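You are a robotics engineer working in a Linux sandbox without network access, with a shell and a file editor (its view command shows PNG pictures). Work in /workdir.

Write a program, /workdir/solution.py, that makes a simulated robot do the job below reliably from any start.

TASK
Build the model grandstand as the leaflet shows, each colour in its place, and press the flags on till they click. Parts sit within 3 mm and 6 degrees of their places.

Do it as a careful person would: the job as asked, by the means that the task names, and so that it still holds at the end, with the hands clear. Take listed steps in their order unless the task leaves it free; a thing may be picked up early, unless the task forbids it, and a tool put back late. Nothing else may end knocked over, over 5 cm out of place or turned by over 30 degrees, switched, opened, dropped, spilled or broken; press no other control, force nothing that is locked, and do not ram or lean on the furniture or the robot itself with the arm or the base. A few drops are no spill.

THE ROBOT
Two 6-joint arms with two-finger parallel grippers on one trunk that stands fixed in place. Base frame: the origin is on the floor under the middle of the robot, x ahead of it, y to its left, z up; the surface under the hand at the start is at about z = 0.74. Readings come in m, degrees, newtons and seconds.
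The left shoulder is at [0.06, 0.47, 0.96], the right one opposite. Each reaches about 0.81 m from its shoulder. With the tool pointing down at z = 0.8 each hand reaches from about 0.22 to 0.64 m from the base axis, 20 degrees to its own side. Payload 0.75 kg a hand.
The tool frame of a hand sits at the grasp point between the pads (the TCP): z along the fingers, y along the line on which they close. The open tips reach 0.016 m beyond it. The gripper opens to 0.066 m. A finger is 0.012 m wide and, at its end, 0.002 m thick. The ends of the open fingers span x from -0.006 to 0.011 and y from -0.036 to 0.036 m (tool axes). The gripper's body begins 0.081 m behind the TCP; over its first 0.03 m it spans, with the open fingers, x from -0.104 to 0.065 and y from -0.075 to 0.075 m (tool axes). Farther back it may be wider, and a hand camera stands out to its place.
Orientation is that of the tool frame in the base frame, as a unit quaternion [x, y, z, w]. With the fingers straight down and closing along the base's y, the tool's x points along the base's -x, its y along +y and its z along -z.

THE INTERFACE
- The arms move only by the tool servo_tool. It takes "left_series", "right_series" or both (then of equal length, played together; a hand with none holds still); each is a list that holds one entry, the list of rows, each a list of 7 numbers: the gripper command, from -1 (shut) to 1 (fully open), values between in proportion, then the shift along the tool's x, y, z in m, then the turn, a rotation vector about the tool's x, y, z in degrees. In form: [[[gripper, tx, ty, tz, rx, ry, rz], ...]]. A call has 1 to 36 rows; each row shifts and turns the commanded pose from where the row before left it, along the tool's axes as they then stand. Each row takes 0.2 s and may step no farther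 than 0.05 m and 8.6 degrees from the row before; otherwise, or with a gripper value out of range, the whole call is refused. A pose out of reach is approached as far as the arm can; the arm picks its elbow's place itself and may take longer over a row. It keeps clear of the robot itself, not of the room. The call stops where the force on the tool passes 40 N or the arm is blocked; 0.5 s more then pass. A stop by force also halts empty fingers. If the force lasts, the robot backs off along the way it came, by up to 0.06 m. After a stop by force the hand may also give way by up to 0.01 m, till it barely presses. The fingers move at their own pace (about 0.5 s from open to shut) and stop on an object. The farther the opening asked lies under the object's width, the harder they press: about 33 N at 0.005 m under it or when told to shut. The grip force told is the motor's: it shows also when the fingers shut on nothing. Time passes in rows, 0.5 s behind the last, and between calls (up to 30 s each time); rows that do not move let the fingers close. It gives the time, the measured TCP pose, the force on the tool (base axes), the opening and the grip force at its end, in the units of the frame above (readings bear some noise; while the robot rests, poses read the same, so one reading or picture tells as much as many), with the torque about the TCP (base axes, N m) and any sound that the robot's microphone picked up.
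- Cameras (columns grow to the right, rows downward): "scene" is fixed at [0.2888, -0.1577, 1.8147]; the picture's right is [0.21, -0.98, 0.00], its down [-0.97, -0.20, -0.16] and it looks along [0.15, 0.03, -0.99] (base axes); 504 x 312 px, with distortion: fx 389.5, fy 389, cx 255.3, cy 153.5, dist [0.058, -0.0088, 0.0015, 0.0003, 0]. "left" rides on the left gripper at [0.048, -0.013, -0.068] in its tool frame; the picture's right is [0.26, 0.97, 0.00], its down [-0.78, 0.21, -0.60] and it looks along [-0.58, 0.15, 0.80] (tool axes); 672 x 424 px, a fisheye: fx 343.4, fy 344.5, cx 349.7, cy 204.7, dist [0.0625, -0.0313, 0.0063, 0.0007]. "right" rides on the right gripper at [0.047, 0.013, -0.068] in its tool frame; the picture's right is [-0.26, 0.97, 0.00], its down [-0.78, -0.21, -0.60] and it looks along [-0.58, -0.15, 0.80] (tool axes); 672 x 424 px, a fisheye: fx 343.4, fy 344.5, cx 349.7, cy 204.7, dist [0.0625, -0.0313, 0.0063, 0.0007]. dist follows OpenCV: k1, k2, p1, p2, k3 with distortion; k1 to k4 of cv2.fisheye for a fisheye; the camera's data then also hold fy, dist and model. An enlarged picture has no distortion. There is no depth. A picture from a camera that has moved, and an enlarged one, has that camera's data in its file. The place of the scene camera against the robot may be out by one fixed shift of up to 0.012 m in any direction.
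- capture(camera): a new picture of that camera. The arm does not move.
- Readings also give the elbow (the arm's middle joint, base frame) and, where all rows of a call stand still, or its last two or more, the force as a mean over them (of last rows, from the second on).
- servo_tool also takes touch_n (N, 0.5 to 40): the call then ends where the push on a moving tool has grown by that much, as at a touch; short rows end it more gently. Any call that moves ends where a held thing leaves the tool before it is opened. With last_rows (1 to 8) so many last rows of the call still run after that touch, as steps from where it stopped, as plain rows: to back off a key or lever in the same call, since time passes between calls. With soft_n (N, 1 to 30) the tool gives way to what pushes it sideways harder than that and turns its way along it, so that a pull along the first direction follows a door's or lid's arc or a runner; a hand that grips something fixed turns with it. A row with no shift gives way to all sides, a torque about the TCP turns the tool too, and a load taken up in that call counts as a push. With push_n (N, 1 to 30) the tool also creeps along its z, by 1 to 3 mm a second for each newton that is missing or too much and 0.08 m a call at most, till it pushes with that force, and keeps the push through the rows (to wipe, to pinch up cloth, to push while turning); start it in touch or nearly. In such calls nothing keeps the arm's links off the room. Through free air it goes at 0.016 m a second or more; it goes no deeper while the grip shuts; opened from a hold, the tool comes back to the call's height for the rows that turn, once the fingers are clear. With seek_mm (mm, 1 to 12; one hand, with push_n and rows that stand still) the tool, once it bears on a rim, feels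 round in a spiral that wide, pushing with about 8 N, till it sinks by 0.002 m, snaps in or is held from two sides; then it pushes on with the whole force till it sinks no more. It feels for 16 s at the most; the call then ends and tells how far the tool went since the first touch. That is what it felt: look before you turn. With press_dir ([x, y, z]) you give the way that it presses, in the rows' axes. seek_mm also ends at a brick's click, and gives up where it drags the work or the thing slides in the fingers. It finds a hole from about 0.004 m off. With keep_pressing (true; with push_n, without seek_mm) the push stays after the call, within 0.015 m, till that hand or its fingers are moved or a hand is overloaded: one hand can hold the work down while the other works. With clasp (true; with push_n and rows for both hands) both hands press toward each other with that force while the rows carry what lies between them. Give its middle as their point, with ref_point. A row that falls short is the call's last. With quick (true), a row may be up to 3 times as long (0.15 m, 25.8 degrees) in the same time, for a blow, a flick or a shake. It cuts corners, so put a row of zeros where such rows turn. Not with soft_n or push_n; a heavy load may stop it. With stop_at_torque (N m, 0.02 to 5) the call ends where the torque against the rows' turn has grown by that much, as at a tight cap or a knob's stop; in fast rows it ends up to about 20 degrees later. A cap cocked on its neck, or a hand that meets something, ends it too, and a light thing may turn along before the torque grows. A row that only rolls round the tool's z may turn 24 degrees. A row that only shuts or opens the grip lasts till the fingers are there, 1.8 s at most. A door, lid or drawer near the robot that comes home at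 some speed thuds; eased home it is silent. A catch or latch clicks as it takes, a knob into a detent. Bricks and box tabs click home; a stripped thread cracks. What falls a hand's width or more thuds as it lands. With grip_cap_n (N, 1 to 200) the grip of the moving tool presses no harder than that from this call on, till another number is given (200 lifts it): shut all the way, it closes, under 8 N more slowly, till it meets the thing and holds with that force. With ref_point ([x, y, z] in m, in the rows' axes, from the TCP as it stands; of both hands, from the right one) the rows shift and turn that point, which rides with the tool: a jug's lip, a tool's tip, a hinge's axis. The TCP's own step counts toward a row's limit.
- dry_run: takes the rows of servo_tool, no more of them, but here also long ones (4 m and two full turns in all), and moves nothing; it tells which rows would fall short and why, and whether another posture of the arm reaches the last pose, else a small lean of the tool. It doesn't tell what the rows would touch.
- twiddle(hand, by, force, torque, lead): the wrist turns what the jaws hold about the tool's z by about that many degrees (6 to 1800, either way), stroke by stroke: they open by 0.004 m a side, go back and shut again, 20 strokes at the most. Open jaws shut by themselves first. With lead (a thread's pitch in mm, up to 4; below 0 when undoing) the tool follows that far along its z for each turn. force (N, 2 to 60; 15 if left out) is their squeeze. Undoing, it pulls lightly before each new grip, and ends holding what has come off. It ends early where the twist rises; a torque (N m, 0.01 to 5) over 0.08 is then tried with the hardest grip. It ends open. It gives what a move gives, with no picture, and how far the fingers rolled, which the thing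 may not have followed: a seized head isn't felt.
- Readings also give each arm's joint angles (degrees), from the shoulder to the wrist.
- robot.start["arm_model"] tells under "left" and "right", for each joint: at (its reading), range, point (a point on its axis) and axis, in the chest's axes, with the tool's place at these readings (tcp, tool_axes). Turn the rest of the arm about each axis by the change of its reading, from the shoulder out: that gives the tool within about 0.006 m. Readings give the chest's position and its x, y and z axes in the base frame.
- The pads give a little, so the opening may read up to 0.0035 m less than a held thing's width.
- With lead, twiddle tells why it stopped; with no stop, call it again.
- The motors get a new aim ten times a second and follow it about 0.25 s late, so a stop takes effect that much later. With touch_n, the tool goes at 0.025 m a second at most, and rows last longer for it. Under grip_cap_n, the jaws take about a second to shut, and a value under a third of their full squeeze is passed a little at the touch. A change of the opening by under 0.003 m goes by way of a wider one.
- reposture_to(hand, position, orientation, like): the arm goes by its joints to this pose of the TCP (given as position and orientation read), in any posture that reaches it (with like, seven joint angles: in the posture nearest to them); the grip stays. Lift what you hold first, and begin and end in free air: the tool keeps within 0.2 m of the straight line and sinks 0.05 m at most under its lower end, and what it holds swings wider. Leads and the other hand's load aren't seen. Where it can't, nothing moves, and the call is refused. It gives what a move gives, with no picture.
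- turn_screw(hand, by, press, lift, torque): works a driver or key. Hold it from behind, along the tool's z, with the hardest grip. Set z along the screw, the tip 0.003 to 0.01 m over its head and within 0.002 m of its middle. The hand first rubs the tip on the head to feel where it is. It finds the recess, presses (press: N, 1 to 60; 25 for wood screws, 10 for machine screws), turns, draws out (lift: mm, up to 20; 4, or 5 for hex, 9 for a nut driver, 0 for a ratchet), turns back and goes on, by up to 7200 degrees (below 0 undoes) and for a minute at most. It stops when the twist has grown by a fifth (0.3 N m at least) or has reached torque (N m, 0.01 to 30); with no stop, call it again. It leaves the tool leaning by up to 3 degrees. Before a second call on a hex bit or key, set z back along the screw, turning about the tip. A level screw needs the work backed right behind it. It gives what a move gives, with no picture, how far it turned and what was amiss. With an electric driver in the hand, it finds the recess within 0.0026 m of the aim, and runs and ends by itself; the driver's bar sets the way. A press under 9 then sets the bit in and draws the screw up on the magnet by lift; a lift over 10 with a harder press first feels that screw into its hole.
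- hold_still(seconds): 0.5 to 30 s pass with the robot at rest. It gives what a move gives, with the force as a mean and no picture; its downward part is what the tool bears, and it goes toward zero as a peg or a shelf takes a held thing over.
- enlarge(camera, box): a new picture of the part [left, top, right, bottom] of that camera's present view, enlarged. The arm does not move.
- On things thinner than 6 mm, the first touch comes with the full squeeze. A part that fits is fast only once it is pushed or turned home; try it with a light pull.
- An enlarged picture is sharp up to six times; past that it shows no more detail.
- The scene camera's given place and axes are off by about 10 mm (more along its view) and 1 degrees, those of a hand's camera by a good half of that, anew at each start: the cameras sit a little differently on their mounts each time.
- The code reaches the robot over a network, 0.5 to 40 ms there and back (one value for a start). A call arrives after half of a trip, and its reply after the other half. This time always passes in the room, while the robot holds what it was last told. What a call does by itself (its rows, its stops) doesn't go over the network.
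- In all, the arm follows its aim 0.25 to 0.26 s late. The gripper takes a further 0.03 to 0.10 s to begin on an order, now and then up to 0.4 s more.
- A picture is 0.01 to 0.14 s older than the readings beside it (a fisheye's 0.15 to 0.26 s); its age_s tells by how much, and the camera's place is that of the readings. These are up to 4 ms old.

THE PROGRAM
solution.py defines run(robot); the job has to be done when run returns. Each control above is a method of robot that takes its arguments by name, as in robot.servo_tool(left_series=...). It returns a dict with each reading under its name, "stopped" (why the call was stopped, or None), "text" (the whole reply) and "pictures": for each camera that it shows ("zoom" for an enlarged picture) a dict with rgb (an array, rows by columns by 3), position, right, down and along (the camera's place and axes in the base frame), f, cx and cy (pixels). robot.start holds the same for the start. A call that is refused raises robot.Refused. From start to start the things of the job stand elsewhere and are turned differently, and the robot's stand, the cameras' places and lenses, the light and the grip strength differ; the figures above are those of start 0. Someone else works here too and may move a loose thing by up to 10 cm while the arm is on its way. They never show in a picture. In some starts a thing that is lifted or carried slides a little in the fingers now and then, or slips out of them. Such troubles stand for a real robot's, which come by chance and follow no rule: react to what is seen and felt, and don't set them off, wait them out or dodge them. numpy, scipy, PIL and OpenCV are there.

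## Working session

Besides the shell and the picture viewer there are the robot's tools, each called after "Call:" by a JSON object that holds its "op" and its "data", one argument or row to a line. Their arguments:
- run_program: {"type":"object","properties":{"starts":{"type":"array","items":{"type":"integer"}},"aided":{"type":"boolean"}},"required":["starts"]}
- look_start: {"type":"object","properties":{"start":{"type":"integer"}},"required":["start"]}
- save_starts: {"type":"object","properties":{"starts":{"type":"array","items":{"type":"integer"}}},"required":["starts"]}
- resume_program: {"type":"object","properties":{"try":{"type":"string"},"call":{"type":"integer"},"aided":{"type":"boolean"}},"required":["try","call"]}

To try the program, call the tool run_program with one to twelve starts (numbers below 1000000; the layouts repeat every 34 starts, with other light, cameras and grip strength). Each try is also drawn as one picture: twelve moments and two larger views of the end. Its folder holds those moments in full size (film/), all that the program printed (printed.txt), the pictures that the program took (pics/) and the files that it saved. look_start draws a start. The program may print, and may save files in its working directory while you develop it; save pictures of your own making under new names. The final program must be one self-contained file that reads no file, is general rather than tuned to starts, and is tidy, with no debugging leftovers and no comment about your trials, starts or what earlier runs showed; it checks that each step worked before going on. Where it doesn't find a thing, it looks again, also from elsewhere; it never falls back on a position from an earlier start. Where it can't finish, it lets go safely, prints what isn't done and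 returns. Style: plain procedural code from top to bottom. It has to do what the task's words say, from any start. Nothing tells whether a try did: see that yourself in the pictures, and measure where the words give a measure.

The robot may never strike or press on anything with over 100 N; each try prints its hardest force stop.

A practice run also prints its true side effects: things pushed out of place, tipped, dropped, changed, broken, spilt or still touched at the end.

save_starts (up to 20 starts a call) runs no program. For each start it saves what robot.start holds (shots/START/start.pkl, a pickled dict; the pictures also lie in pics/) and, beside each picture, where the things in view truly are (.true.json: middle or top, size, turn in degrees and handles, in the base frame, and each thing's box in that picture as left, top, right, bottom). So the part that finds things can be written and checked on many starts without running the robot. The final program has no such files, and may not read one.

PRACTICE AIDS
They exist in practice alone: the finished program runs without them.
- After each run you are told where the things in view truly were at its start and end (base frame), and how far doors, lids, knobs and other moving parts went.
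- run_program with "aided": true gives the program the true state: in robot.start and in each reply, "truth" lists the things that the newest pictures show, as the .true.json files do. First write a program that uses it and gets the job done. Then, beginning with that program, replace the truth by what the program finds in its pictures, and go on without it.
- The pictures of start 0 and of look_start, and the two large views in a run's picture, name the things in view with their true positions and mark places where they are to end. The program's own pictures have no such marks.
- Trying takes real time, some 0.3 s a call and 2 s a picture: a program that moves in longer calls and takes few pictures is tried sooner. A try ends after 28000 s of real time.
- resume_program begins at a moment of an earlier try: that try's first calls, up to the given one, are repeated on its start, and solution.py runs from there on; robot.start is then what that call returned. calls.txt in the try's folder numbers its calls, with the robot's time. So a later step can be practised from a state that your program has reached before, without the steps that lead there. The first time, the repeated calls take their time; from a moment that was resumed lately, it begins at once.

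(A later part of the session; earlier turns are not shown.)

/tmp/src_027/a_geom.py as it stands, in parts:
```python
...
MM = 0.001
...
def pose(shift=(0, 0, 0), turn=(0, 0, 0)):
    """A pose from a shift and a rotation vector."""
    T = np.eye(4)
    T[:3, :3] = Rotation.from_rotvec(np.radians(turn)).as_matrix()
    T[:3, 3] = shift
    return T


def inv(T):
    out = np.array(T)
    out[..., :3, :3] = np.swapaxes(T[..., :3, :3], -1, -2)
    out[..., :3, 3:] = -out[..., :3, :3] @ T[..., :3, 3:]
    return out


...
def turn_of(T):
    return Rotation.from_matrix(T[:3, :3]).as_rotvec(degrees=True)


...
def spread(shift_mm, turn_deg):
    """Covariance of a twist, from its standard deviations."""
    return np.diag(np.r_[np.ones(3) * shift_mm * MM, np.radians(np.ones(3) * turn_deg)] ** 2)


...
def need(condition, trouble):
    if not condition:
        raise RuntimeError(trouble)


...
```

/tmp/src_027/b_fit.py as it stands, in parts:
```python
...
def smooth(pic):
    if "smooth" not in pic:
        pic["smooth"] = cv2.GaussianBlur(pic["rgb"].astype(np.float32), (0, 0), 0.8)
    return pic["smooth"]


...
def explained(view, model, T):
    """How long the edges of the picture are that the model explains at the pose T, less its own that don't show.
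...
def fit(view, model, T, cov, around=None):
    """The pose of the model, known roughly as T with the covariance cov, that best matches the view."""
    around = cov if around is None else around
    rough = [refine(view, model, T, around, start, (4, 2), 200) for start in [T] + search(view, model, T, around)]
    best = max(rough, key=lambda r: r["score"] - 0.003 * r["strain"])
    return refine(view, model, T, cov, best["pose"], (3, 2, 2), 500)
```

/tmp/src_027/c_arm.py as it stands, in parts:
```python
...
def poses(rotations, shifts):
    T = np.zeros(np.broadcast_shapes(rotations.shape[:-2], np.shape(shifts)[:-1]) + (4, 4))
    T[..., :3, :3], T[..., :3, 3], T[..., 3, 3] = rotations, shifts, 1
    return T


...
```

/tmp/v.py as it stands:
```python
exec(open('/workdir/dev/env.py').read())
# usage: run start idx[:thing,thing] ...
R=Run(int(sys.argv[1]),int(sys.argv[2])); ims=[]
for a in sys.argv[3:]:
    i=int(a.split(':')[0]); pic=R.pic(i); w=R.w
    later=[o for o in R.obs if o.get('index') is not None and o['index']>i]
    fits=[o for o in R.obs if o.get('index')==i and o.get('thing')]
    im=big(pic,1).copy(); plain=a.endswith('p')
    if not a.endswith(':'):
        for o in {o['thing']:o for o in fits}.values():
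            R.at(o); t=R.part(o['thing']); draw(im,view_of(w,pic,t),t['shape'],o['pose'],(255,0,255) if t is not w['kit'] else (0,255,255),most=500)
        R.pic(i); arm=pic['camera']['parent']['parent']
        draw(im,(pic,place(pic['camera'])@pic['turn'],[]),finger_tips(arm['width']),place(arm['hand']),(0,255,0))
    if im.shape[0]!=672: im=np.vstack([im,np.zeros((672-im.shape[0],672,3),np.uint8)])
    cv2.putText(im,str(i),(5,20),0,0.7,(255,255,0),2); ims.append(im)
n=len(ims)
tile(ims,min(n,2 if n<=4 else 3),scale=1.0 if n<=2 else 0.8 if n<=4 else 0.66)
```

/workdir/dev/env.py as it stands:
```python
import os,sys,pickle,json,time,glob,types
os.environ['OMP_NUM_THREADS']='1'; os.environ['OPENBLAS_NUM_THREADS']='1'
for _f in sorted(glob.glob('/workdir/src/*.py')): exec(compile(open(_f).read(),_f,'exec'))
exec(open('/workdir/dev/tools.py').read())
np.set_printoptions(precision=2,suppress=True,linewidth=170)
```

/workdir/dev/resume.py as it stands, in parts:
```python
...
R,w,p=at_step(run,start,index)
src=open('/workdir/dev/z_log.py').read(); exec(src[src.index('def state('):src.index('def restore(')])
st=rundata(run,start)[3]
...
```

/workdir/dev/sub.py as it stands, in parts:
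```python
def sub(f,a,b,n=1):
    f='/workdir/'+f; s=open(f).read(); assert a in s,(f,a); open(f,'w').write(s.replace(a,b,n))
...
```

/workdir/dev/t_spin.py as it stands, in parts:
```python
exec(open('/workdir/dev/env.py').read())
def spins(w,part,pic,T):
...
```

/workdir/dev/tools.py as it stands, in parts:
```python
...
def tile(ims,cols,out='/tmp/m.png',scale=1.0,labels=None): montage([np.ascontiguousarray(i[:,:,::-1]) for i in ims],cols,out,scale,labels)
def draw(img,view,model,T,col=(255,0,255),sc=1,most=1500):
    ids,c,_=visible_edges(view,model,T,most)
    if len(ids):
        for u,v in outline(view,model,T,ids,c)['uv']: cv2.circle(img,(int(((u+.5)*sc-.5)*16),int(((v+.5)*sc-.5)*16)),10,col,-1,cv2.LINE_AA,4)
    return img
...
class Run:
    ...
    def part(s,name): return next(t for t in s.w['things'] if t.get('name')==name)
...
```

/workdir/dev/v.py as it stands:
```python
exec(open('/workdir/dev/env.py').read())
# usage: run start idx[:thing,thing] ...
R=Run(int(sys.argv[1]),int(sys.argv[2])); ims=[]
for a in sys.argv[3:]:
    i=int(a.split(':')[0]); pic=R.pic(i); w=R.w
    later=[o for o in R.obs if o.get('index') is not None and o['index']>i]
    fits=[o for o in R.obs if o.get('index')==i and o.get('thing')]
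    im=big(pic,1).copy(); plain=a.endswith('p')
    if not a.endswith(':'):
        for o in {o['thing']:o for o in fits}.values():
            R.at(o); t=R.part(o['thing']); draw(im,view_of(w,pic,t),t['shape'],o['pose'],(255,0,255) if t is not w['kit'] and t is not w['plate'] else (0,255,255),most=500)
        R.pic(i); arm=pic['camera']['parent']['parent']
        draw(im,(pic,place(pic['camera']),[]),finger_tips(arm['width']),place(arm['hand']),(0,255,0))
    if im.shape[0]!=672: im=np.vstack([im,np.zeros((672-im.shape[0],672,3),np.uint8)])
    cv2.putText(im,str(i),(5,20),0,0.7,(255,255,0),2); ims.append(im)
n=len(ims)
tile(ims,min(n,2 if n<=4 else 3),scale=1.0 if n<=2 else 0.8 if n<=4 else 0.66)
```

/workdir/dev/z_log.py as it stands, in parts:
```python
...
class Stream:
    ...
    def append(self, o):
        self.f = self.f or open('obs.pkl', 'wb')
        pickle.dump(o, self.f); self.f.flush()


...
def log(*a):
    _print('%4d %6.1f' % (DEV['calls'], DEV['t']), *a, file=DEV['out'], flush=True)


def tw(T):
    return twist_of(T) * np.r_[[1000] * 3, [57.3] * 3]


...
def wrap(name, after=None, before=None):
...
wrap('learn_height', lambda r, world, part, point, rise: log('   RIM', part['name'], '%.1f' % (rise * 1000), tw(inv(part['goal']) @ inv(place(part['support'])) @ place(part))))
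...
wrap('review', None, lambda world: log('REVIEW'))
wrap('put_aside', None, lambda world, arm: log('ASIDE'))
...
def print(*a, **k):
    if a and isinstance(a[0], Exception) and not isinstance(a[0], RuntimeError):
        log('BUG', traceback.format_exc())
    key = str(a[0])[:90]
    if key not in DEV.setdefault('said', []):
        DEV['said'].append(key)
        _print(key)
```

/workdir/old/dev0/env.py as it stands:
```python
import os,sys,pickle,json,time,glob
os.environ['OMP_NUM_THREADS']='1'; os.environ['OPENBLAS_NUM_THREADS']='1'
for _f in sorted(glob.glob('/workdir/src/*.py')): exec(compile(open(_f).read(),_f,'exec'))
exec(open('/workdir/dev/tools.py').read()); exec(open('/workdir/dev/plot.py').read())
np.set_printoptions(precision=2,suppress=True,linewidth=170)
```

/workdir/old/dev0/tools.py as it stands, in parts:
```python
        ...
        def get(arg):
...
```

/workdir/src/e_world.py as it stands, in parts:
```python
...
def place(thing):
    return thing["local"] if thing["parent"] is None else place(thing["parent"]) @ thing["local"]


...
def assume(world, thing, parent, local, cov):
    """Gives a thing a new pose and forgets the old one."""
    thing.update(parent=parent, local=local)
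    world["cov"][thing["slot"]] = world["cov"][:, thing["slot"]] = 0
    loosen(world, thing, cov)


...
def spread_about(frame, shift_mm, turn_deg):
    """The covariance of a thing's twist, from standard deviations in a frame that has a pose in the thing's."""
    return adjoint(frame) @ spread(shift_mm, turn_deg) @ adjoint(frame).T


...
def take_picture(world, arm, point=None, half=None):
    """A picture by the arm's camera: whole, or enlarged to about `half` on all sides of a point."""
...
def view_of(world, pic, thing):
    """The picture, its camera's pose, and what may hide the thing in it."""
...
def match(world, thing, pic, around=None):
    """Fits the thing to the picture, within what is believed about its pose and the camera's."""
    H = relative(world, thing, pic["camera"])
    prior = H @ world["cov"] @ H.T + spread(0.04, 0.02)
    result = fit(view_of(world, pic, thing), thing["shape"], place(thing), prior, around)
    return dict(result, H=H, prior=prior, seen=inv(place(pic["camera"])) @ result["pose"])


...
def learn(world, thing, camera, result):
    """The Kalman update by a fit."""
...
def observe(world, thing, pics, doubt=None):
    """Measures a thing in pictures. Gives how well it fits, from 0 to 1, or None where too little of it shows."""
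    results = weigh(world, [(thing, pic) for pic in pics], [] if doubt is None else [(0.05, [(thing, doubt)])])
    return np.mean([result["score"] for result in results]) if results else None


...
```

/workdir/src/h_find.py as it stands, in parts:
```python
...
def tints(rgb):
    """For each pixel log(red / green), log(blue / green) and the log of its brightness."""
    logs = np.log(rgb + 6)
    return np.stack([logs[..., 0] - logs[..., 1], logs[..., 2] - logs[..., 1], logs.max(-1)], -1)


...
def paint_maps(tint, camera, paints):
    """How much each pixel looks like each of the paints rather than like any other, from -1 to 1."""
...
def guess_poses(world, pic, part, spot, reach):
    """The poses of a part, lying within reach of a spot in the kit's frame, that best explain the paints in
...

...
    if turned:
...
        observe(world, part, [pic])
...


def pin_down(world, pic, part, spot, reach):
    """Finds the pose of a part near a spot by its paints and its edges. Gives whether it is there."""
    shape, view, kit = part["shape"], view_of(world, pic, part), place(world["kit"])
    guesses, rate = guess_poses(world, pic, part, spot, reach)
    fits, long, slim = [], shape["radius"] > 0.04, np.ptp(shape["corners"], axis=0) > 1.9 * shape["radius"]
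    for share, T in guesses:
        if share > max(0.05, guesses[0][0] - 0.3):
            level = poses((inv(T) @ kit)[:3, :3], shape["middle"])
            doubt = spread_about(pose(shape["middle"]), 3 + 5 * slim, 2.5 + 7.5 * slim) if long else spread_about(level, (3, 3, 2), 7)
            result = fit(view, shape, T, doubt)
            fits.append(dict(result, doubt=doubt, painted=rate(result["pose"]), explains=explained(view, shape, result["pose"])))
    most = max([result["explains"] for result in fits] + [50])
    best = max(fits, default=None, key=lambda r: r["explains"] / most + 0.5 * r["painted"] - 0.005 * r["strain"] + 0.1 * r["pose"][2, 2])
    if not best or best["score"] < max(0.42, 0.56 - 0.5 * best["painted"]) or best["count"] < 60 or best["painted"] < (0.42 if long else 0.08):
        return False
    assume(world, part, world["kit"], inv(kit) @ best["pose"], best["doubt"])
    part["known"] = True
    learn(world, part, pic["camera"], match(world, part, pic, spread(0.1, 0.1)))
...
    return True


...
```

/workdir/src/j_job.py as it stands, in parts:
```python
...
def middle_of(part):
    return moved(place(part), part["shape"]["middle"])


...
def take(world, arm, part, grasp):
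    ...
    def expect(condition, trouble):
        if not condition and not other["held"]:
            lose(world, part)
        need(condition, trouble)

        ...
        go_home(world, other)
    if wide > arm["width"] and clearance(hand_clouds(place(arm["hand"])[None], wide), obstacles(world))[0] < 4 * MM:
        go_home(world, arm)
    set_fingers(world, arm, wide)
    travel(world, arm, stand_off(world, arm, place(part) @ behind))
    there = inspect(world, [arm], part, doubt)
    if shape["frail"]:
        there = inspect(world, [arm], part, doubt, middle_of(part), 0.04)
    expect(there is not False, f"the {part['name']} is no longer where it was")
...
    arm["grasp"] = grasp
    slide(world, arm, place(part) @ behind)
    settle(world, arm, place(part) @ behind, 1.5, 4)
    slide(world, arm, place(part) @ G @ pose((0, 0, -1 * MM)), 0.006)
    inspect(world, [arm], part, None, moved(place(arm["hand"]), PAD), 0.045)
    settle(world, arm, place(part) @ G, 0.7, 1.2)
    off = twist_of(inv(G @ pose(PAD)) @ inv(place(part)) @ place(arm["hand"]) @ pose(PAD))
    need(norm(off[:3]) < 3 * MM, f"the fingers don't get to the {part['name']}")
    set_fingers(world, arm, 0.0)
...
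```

```bash
cd /workdir && python - <<'EOF'
exec(open('/workdir/dev/sub.py').read())
sub('src/h_find.py','''def pin_down(world, pic, part, spot, reach):''','''def find_cloth(world, pic, part):
    """A flag's foot and pole look the same from all sides: turns it about the pole till its cloth fits too.
    Gives whether that changes much."""
    view, shape, before = view_of(world, pic, part), part["shape"], place(part)
    Ts = [fit(view, shape, before @ pose(turn=(0, 0, turn)), spread(0.3, (0.5, 0.5, 8)))["pose"] for turn in range(0, 360, 20)]
    merits = [explained(view, shape, T) for T in Ts]
    turn = turn_of(inv(before) @ Ts[np.argmax(merits)])[2]
    turned = abs(turn) > 8 and max(merits) > merits[0] + 0.15 * abs(merits[0])
    if turned:
        assume(world, part, part["parent"], part["local"] @ pose(turn=(0, 0, turn)), spread(1.5, 2))
        observe(world, part, [pic])
    return turned


def pin_down(world, pic, part, spot, reach):''')
sub('src/h_find.py','''    learn(world, part, pic["camera"], match(world, part, pic, spread(0.1, 0.1)))
    return True''','''    learn(world, part, pic["camera"], match(world, part, pic, spread(0.1, 0.1)))
    if part["clicks"]:
        find_cloth(world, pic, part)
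    return True''')
sub('src/j_job.py','''    expect(there is not False, f"the {part['name']} is no longer where it was")
''','''    expect(there is not False, f"the {part['name']} is no longer where it was")
    if part["clicks"]:
        need(not find_cloth(world, take_picture(world, arm, middle_of(part), 0.045), part), f"the {part['name']} stands turned")
''')
sub('dev/z_log.py','''wrap('review', None''','''wrap('find_cloth', lambda r, world, pic, part: r and log('CLOTH TURNED', part['name'], tw(part['local'])))
wrap('review', None''')
EOF
grep -n "right flag\|hunting\|HUNT" runs/027_start35/log.txt | cut -c1-170 | head -30; grep -n "right flag\|hunting\|HUNT" runs/027_start40/log.txt | cut -c1-170 | head -40
```

```text
48:  33   58.5 pin 33 right flag False [-159.  211.  -13.] 
49:  34   58.5 pin 34 right flag False [-144.  296.   -4.] 
70:  45   74.8   fit 45 R right flag score 0.80 n 262 strain 0.0 d [ 0.15 -0.13  0.11 -0.01 -0.02 -0.  ] sd [1.13 0.95 0.78 0.16 0.21 0.35]
71:  45   74.8 pin 45 right flag True [ 188. -399.  -19.] [ 160.88 -407.2   -16.77  -29.9    92.27   27.07]
948: 431  669.8 hunting back left post [ 469.71 -416.09  806.46]
961: 438  680.9 HUNT back left post True [  44.74 -345.09  -17.11    0.02    0.03   89.92]
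1698: 696 1129.8 STEP right flag
1699: 696 1129.8 PLAN right flag left 15.6 pad [-0.32 -5.99  6.5 ] w 13.3 tilt 6 az -111 rest [ 260.  115.  754.   -1.  134. -119.] SLANT
1706: 700 1150.8   fit 700 L right flag score 0.15 n 255 strain 1.7 d [ 0.11  0.22 -0.46 -0.22  2.09  0.21] sd [0.31 0.5  0.19 0.31 0.69 0.94]
1707: 700 1150.8   fit 700 L right flag score 0.20 n 254 strain 3.5 d [-0.38 -0.22 -0.44  1.07  5.06 -5.88] sd [0.43 1.21 0.47 1.06 0.6  0.91]
1711: 701 1150.8   fit 701 L right flag score 0.08 n 255 strain 1.5 d [ 0.32  0.31 -0.49 -0.14  1.77  0.42] sd [0.29 0.5  0.19 0.31 0.64 0.9 ]
1712: 701 1150.8   fit 701 L right flag score 0.13 n 254 strain 2.4 d [-0.26 -0.45 -0.78  0.24  4.36 -4.52] sd [0.33 0.84 0.3  0.78 0.67 1.04]
1713: 701 1150.8 TROUBLE the right flag is no longer where it was
1714: 701 1150.8 STEP right flag
1716: 702 1154.5 hunting right flag [274.08 270.72 758.77]
1757: 715 1179.5 HUNT right flag False 
1790: 723 1198.5   fit 723 R right flag score 0.87 n 251 strain 0.0 d [ 0.01  0.    0.02  0.    0.01 -0.02] sd [0.46 0.09 0.9  0.12 0.17 0.31]
1791: 723 1198.5 pin 723 right flag True [-144. -488.    3.] [-152.24 -487.22  -23.71   -0.2     0.06   84.37]
1792: 723 1198.5 PLAN right flag right 1.7 pad [ 0.  0. 10.] w 13.0 tilt 0 az -95 build  
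1799: 727 1207.0   fit 727 R right flag score 0.69 n 228 strain 2.2 d [ 0.25  0.31 -0.37 -0.06  0.21 -0.22] sd [0.09 0.2  0.6  0.22 0.16 0.25]
1803: 728 1207.0   fit 728 R right flag score 0.83 n 228 strain 0.5 d [-0.03 -0.1  -0.12  0.02 -0.    0.05] sd [0.05 0.12 0.42 0.19 0.1  0.16]
1810: 732 1212.7   fit 732 R right flag score 0.79 n 252 strain 0.4 d [ 0.05  0.12  0.09 -0.07 -0.13  0.14] sd [0.07 0.11 0.14 0.21 0.12 0.17]
1822: 739 1220.4   fit 739 R right flag score 0.85 n 196 strain 0.4 d [-0.12 -0.06  0.09  0.05  0.71 -0.4 ] sd [0.09 0.1  0.13 0.25 0.15 0.18]
1823: 739 1220.4 PLAN right flag right 0.6 pad [-0.01  0.43 10.46] w 13.0 tilt 0 az 8 build  
1835: 743 1234.1   fit 742 R right flag score 0.87 n 199 strain 0.4 d [ 0.07  0.13  0.08  0.23 -0.1   0.04] sd [0.08 0.09 0.16 0.25 0.14 0.17]
1836: 743 1234.1   fit 743 L right flag score 0.82 n 84 strain 0.9 d [ 0.13 -0.18 -0.21 -0.01  0.02 -0.01] sd [0.22 0.36 0.13 0.16 0.1  0.18]
1847: 747 1238.2   fit 746 R right flag score 0.83 n 198 strain 0.1 d [ 0.   -0.01  0.02  0.   -0.01 -0.  ] sd [0.05 0.07 0.08 0.13 0.08 0.12]
1848: 747 1238.2   fit 747 L right flag score 0.82 n 85 strain 0.9 d [-0.01  0.07  0.08 -0.06  0.06 -0.01] sd [0.15 0.25 0.11 0.12 0.08 0.13]
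1849: 747 1238.2    off right flag [-0.57  1.35 12.08 -0.04 -0.08  0.  ]
1860: 751 1241.9   fit 750 R right flag score 0.83 n 198 strain 0.1 d [ 0.02  0.04  0.13 -0.1   0.02 -0.02] sd [0.08 0.1  0.16 0.27 0.15 0.18]
56:  37   59.7 pin 37 right flag False [-170.  544.  -14.] 
57:  38   59.7 pin 38 right flag False [-154.  429.   -9.] 
58:  39   59.7 pin 39 right flag False [-156.  482.    3.] 
59:  40   59.7 pin 40 right flag False [-163.  546.  -14.] 
80:  52   76.8 pin 52 right flag False [ 106. -170.  -13.] 
81:  53   76.8 pin 53 right flag False [-191.  254.   -8.] 
118:  68  106.8 pin 68 right flag False [ 175. -443.  -14.] 
131:  75  120.3 pin 75 right flag False [-167. -398.  -13.] 
140:  80  131.4 pin 80 right flag False [ 216. -458.  -14.] 
1621: 712 1131.8 hunting back right post [ 575.82 -517.86  807.06]
1634: 719 1142.0 HUNT back right post True [  44.89 -396.81  -17.69    0.02   -0.      1.21]
2245: 901 1452.8 STEP right flag
2248: 903 1464.1 hunting right flag [355.95 422.06 749.09]
2295: 915 1493.9 HUNT right flag False 
2296: 915 1493.9 hunting right flag [372.04 306.97 753.9 ]
2345: 927 1528.3 HUNT right flag False 
2346: 927 1528.3 hunting right flag [ 635.19 -290.88  751.16]
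2419: 940 1567.1 HUNT right flag False 
2432: 943 1578.2 pin 943 right flag False [-156.  565.  -19.] 
2433: 944 1578.2 pin 944 right flag False [-154.  419.   -4.] 
2434: 945 1578.2 pin 945 right flag False [-137.  538.  -14.] 
2435: 946 1578.2 pin 946 right flag False [-155.  418.   -4.] 
2468: 953 1592.8 pin 953 right flag False [ 210. -474.  -14.] 
2533: 968 1632.7 pin 968 right flag False [-167.  407.   -4.] 
2534: 969 1632.7 pin 969 right flag False [-168.  518.  -19.] 
2535: 970 1632.7 pin 970 right flag False [106. 316. -13.] 
2536: 971 1632.7 pin 971 right flag False [128. 231. -13.] 
2553: 976 1645.2 pin 976 right flag False [129. 208.  -4.] 
2566: 979 1650.7 pin 979 right flag False [-79. 152. -13.] 
2579: 981 1657.1 hunting right flag [336.62 131.52 755.31]
2620: 993 1684.9 HUNT right flag False 
2621: 993 1684.9 hunting right flag [ 706.28 -563.05  750.72]
2634: 999 1703.2 HUNT right flag True [ 194.22 -457.83  -24.     -0.08    0.1  -163.81]
2635: 999 1703.2 PLAN right flag right 7.0 pad [ 2. -0. 10.] w 13.0 tilt 44 az 16 rest [ 379. -232.  746.   -0.   -0.  -90.] 
2642:1003 1716.8   fit 1003 R right flag score 0.71 n 205 strain 0.5 d [-1.25  0.68  0.5   0.26  0.49 -0.03] sd [0.38 0.1  0.16 0.2  0.87 1.47]
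2646:1004 1716.8   fit 1004 R right flag score 0.69 n 205 strain 2.3 d [ 0.12 -0.09  0.15 -0.06 -0.06  0.04] sd [0.23 0.05 0.09 0.11 0.7  1.34]
2652:1007 1720.3   fit 1007 R right flag score 0.80 n 210 strain 0.5 d [-0.47  0.08  0.53  0.01  0.17  0.15] sd [0.25 0.06 0.04 0.12 0.42 1.16]
2659:1011 1724.7   fit 1011 R right flag score 0.84 n 147 strain 0.4 d [ 0.33 -0.12  0.15 -0.64 -0.72  0.38] sd [0.31 0.09 0.05 0.15 0.58 1.12]
2660:1011 1724.7 PLAN right flag right 4.6 pad [2.33 0.   9.59] w 13.0 tilt 44 az 16 rest [ 402. -345.  747.   -0.    0.  120.] 
2665:1014 1736.1   fit 1014 R right flag score 0.73 n 150 strain 1.2 d [-0.21  0.24 -0.16  0.32  0.4  -0.04] sd [0.32 0.11 0.06 0.19 0.55 1.19]
```

```bash
cd /workdir && python dev/v.py 27 35 45 723 && cp /tmp/m.png /tmp/m1.png && python dev/v.py 27 40 68: 80: 953: 1004 && cp /tmp/m.png /tmp/m2.png
```

```text
(no output)
```

View /tmp/m1.png

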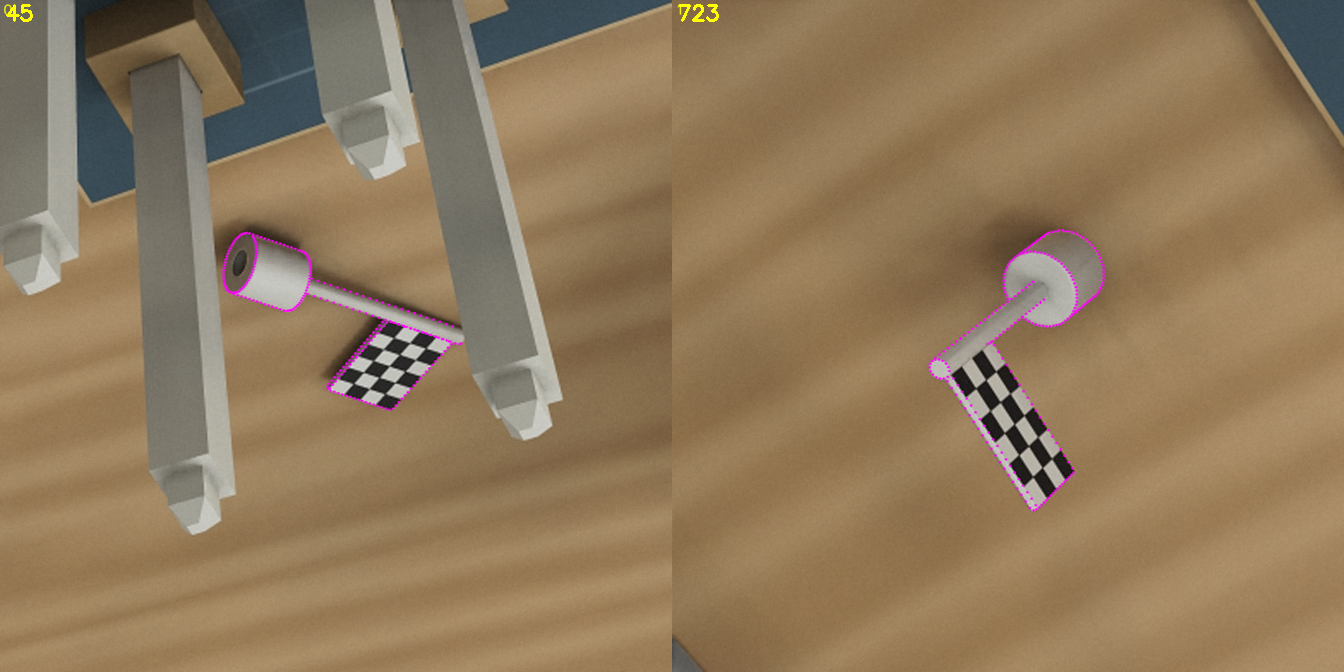

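View /tmp/m2.png

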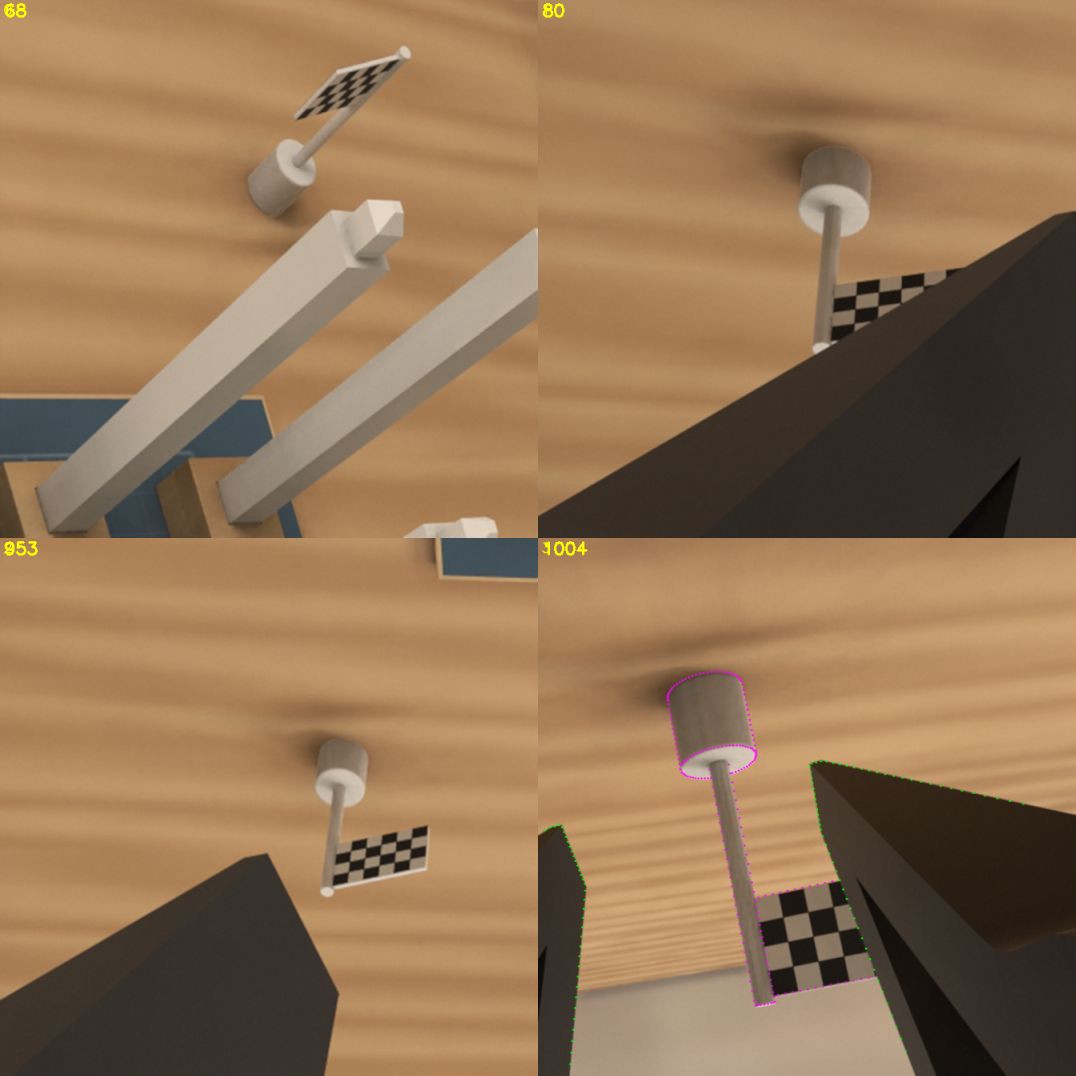

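```bash
cd /workdir && cat > dev/t_pin.py <<'EOF'
exec(open('/workdir/dev/env.py').read())
R=Run(int(sys.argv[1]),int(sys.argv[2])); ims=[]
for i in map(int,sys.argv[3:]):
    o=[o for o in R.obs if o.get('pin') and o['index']==i][0]
    pic=R.pic(i); w=R.w; part=R.part(o['pin']); shape=part['shape']; view=view_of(w,pic,part); kit=place(w['kit'])
    guesses,rate=guess_poses(w,pic,part,o['spot'],12*MM); im=pic['rgb'].copy()
    for k,(share,T) in enumerate(guesses):
        level=poses((inv(T)@kit)[:3,:3],shape['middle'])
        r=fit(view,shape,T,spread_about(level,(3,3,2),7))
        print(i,'share %.2f'%share,np.round(tw(inv(kit)@T)),'score %.2f n %d painted %.2f expl %.0f'%(r['score'],r['count'],rate(r['pose']),explained(view,shape,r['pose'])))
        if k<3: draw(im,view,shape,r['pose'],[(255,0,255),(0,255,0),(0,255,255)][k],most=300)
    pm=paint_maps(tints(smooth(pic)),pic['camera'],['white'])[...,0]
    ims+= [im,np.repeat(((pm+1)*127).astype(np.uint8)[...,None],3,2)]
tile(ims,4,scale=0.5)
EOF
python dev/t_pin.py 27 40 68 80 953; cp /tmp/m.png /tmp/m1.png; python dev/t_pin.py 27 35 32
```

```text
68 share 0.09 [ 195. -463.  -18.   30.  -72. -118.] score 0.11 n 212 painted -0.17 expl -518
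68 share 0.07 [ 198. -462.  -16.  -81.  -62.   55.] score 0.18 n 137 painted 0.01 expl -229
68 share 0.05 [ 149. -427.  -18.   57.   33.   54.] score 0.15 n 123 painted -0.14 expl -281
68 share 0.04 [ 199. -460.  -16. -135.    0.  119.] score 0.16 n 182 painted -0.05 expl -382
68 share 0.02 [ 195. -464.  -16.  -38.  -91.  -34.] score 0.26 n 200 painted -0.19 expl -288
68 share 0.00 [ 180. -477.  -16.  -94.  -25.   22.] score 0.00 n 11 painted 0.00 expl 0
80 share 0.03 [ 190. -458.  -18.   49.   49.   80.] score 0.40 n 114 painted -0.10 expl 165
80 share 0.00 [ 242. -432.  -18.   57.  -33.  -54.] score 0.26 n 104 painted -0.11 expl -39
80 share 0.00 [ 209. -425.  -18.   61.   16.   27.] score 0.04 n 50 painted 0.00 expl -153
80 share 0.00 [ 224. -441.  -24.    0.   -0.  -15.] score 0.08 n 23 painted 0.00 expl -61
80 share 0.00 [ 218. -438.  -24.   -0.    0.   30.] score 0.46 n 19 painted -0.00 expl 31
80 share 0.00 [ 223. -442.  -24.    0.   -0.  -60.] score 0.49 n 34 painted -0.00 expl 48
953 share 0.04 [ 230. -493.  -18.   30.  -72. -118.] score 0.24 n 157 painted -0.20 expl -180
953 share 0.03 [ 228. -491.  -16.  -91.  -38.   34.] score 0.27 n 196 painted -0.03 expl -216
953 share 0.02 [ 188. -456.  -18.   53.   41.   67.] score 0.36 n 147 painted -0.12 expl 30
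953 share 0.00 [ 220. -485.  -24.   -0.    0.  180.] score 0.01 n 78 painted 0.00 expl -220
953 share 0.00 [ 220. -481.  -24.    0.   -0.  -60.] score 0.01 n 70 painted 0.00 expl -204
953 share 0.00 [ 226. -490.  -24.   -0.   -0. -120.] score 0.04 n 38 painted 0.00 expl -100
32 share 0.28 [-167.  334.  -10.  -74.   74.   66.] score 0.28 n 252 painted -0.44 expl -98
32 share 0.27 [-116.  346.  -10.  -74.  -74.   66.] score 0.45 n 128 painted 0.37 expl 108
32 share 0.22 [-167.  369.  -10.   74.  -74.   66.] score 0.27 n 253 painted -0.57 expl -211
32 share 0.19 [-132.  379.  -10.  -45. -108.   95.] score 0.24 n 242 painted 0.11 expl -196
32 share 0.18 [-120.  354.  -12.   53.  -41.  -67.] score 0.22 n 134 painted -0.12 expl -139
32 share 0.15 [-170.  363.  -10.   -0.   97.   -0.] score 0.40 n 140 painted 0.09 expl -21
```

View /tmp/m1.png

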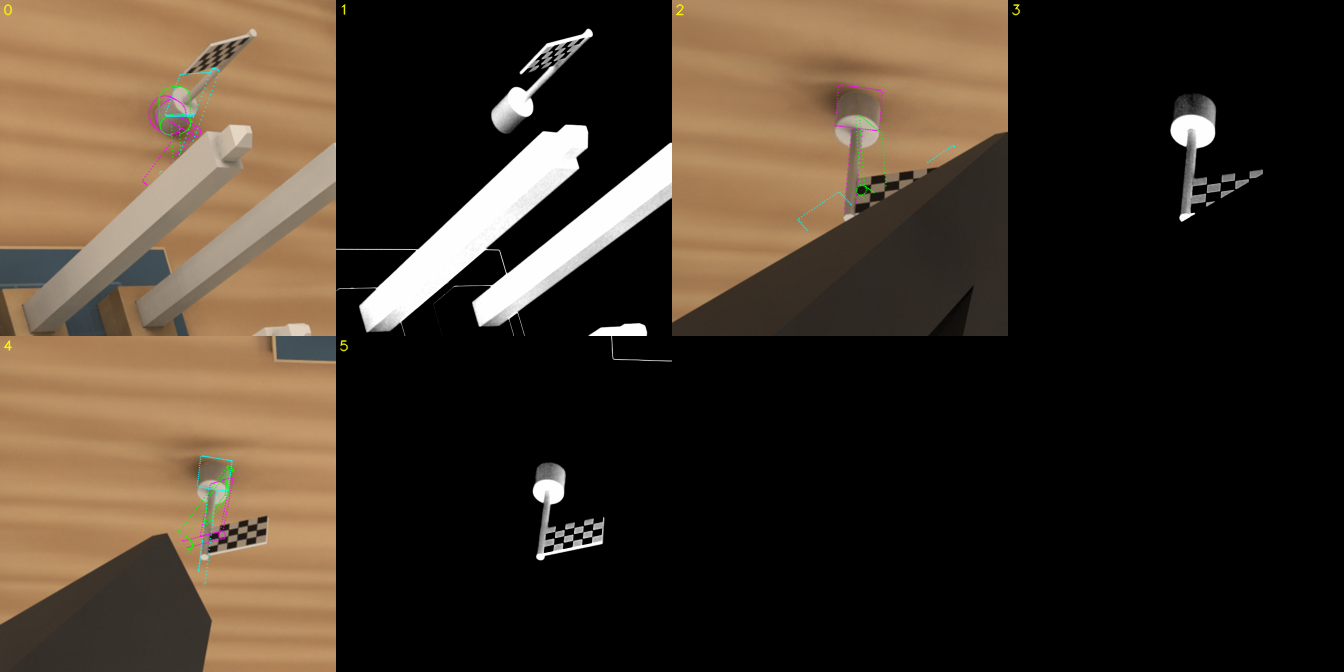

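View /tmp/m.png

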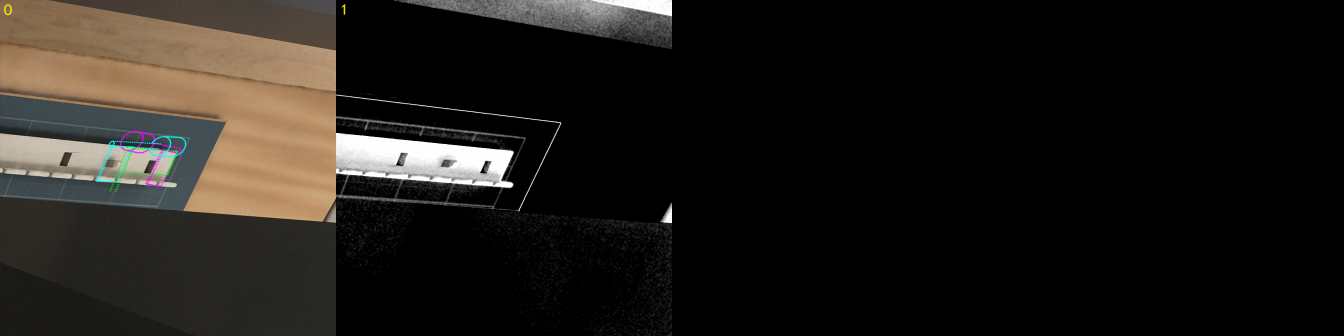

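```bash
cd /workdir && cat > dev/t_pin2.py <<'EOF'
exec(open('/workdir/dev/env.py').read())
find_cloth=lambda *a: False
LAST={}
_m=match
def match(*a,**k):
    r=_m(*a,**k); LAST['s']=r['score']; return r
for run in map(int,sys.argv[1:]):
  for d in sorted(glob.glob('/workdir/runs/%03d_start*'%run)):
    s=int(d.split('start')[1]); R=Run(run,s)
    for o in [o for o in R.obs if o.get('pin') and 'flag' in o['pin']]:
        line=[]
        for reach in (12,28):
            pic=R.pic(o['index']); part=R.part(o['pin']); t=time.time()
            ok=pin_down(R.w,pic,part,o['spot'],reach*MM)
            line.append('%s %.2f'%(np.round(tw(part['local'])).astype(int).tolist(),LAST['s']) if ok else '-')
        if line!=['-','-']: print(run,s,o['index'],o['ok'],' | '.join(line),'%.1fs'%(time.time()-t),flush=True)
EOF
(timeout 570 python dev/t_pin2.py 27 > /tmp/a.txt &) ; timeout 570 python dev/t_pin2.py 26 > /tmp/b.txt; sleep 5; cat /tmp/a.txt /tmp/b.txt
```

```text
27 34 33 True [-120, -189, -17, 0, 0, -111] 0.90 | [-120, -189, -17, 0, 0, -111] 0.90 0.5s
27 34 34 True [-195, -167, -17, 0, 0, 46] 0.90 | [-195, -167, -17, 0, 0, 46] 0.90 0.2s
27 35 32 True [-117, 341, -14, -86, -59, 83] 0.45 | [-117, 331, -9, -97, -49, 79] 0.49 0.5s
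27 35 33 False - | [-118, 180, -13, 126, 0, -128] 0.53 0.5s
27 35 45 True [161, -407, -17, -30, 92, 27] 0.80 | [161, -407, -17, -30, 92, 27] 0.80 0.2s
27 35 723 True [-152, -487, -24, 0, 0, 84] 0.87 | [-152, -487, -24, 0, 0, 84] 0.87 0.2s
27 37 33 True [-113, -483, -23, -1, 0, -74] 0.80 | [-113, -482, -23, -1, 0, 0] 0.81 0.4s
27 37 44 True [-164, -524, -24, 0, 0, 129] 0.83 | [-164, -524, -24, 0, 0, 129] 0.83 0.2s
27 38 34 True [-144, -275, -18, 0, 0, 117] 0.89 | [-144, -275, -18, 0, 0, 117] 0.89 0.2s
27 38 35 False - | [-155, -7, -18, 0, 0, 154] 0.85 0.2s
27 38 49 True [-154, -6, -18, 0, 0, 135] 0.63 | [-154, -6, -18, 0, 0, 135] 0.64 0.3s
26 1 59 True [-152, -488, -25, 0, 0, 84] 0.84 | [-152, -488, -25, 0, 0, 84] 0.85 0.2s
26 1 61 False - | [162, -407, -17, -30, 92, 27] 0.81 0.2s
26 1 64 True [160, -407, -16, -30, 93, 27] 0.84 | [160, -407, -17, -30, 93, 27] 0.84 0.2s
26 10 33 True [-120, -383, -17, 0, 0, 167] 0.82 | [-120, -383, -17, 0, 0, 167] 0.82 0.4s
26 10 45 True [-45, -254, -17, 0, 0, 4] 0.85 | [-45, -254, -17, 0, 0, 4] 0.85 0.4sTraceback (most recent call last):
  File "/workdir/dev/t_pin2.py", line 9, in <module>
    s=int(d.split('start')[1]); R=Run(run,s)
                                  ~~~^^^^^^^
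  File "<string>", line 53, in __init__
  File "<string>", line 19, in rundata
FileNotFoundError: [Errno 2] No such file or directory: '/workdir/runs/026_start11/data.pkl'
```

```bash
cd /workdir && sed -i "s/s=int(d.split('start')\[1\]); R=Run(run,s)/s=int(d.split('start')[1])\n    if not os.path.exists(d+'\/data.pkl'): continue\n    R=Run(run,s)/" dev/t_pin2.py && timeout 500 python dev/t_pin2.py 26 25 > /tmp/b.txt; tail -n +12 /tmp/a.txt; cat /tmp/b.txt
```

```text
27 40 57 True [-24, -165, -18, 0, 0, -93] 0.86 | [-24, -165, -18, 0, 0, -93] 0.86 0.2s
27 41 33 True [-188, -425, -19, 0, 0, -176] 0.70 | [-188, -425, -18, 0, 0, -19] 0.82 0.2s
27 41 48 True [-124, -441, -25, 0, 0, -35] 0.82 | [-124, -441, -25, 0, 0, -35] 0.82 0.2s
27 42 45 True [120, -482, -24, 0, 0, -154] 0.77 | [120, -482, -24, 0, 0, -154] 0.77 0.2s
27 42 46 True [58, -478, -24, 0, 0, 78] 0.81 | [58, -478, -24, 0, 0, 78] 0.81 0.2s
27 45 37 True [-153, -261, -17, 0, 0, 123] 0.87 | [-153, -261, -17, 0, 0, 123] 0.87 0.2s
27 45 55 True [5, -494, -24, 0, 0, 75] 0.81 | [5, -494, -24, 0, 0, 75] 0.81 0.2s
27 47 33 True [-6, -172, -17, 0, 0, -174] 0.90 | [-6, -172, -17, 0, 0, -174] 0.90 0.5s
27 47 34 True [-210, -296, -24, 0, 0, 42] 0.83 | [-210, -296, -24, 0, 0, 42] 0.83 0.3s
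26 1 59 True [-152, -488, -25, 0, 0, 84] 0.84 | [-152, -488, -25, 0, 0, 84] 0.85 0.2s
26 1 61 False - | [162, -407, -17, -30, 92, 27] 0.81 0.2s
26 1 64 True [160, -407, -16, -30, 93, 27] 0.84 | [160, -407, -17, -30, 93, 27] 0.84 0.2s
26 10 33 True [-120, -383, -17, 0, 0, 167] 0.82 | [-120, -383, -17, 0, 0, 167] 0.82 0.4s
26 10 45 True [-45, -254, -17, 0, 0, 4] 0.85 | [-45, -254, -17, 0, 0, 4] 0.85 0.5s
26 12 34 True [-114, -394, -17, 0, 0, -33] 0.86 | [-114, -394, -17, 0, 0, -33] 0.86 0.3s
26 12 35 True [-97, -115, -18, 0, 0, -45] 0.87 | [-97, -115, -18, 0, 0, -45] 0.87 0.2s
26 15 33 True [-110, -183, -17, 0, 0, -49] 0.85 | [-110, -183, -17, 0, 0, -49] 0.86 0.6s
26 15 34 True [-204, -326, -24, 0, 0, -136] 0.81 | [-204, -326, -23, 0, 0, -136] 0.81 0.3s
26 16 34 True [-83, -483, -23, 0, 0, 29] 0.76 | [-83, -483, -23, -1, 0, 29] 0.76 0.4s
26 16 45 True [218, -335, -24, 0, 0, 137] 0.76 | [218, -335, -24, 0, 0, 137] 0.76 0.2s
26 18 37 True [-205, -182, -24, 0, 0, 35] 0.90 | [-205, -182, -24, 0, 0, 35] 0.90 0.2s
26 18 56 True [112, -463, -23, 0, 0, -49] 0.83 | [112, -463, -23, 0, 0, -49] 0.83 0.2s
26 19 35 True [-114, -397, -17, 0, 0, -123] 0.87 | [-114, -397, -17, 0, 0, -123] 0.87 0.3s
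26 19 54 True [-127, -500, -24, 0, 0, 40] 0.77 | [-127, -500, -24, 0, 0, 40] 0.77 0.2s
26 8 45 True [59, -478, -25, 0, 0, 78] 0.80 | [59, -478, -25, 0, 0, 78] 0.80 0.3s
26 8 46 True [121, -482, -25, 0, 0, -154] 0.72 | [121, -482, -25, 0, 0, -154] 0.72 0.4s
```

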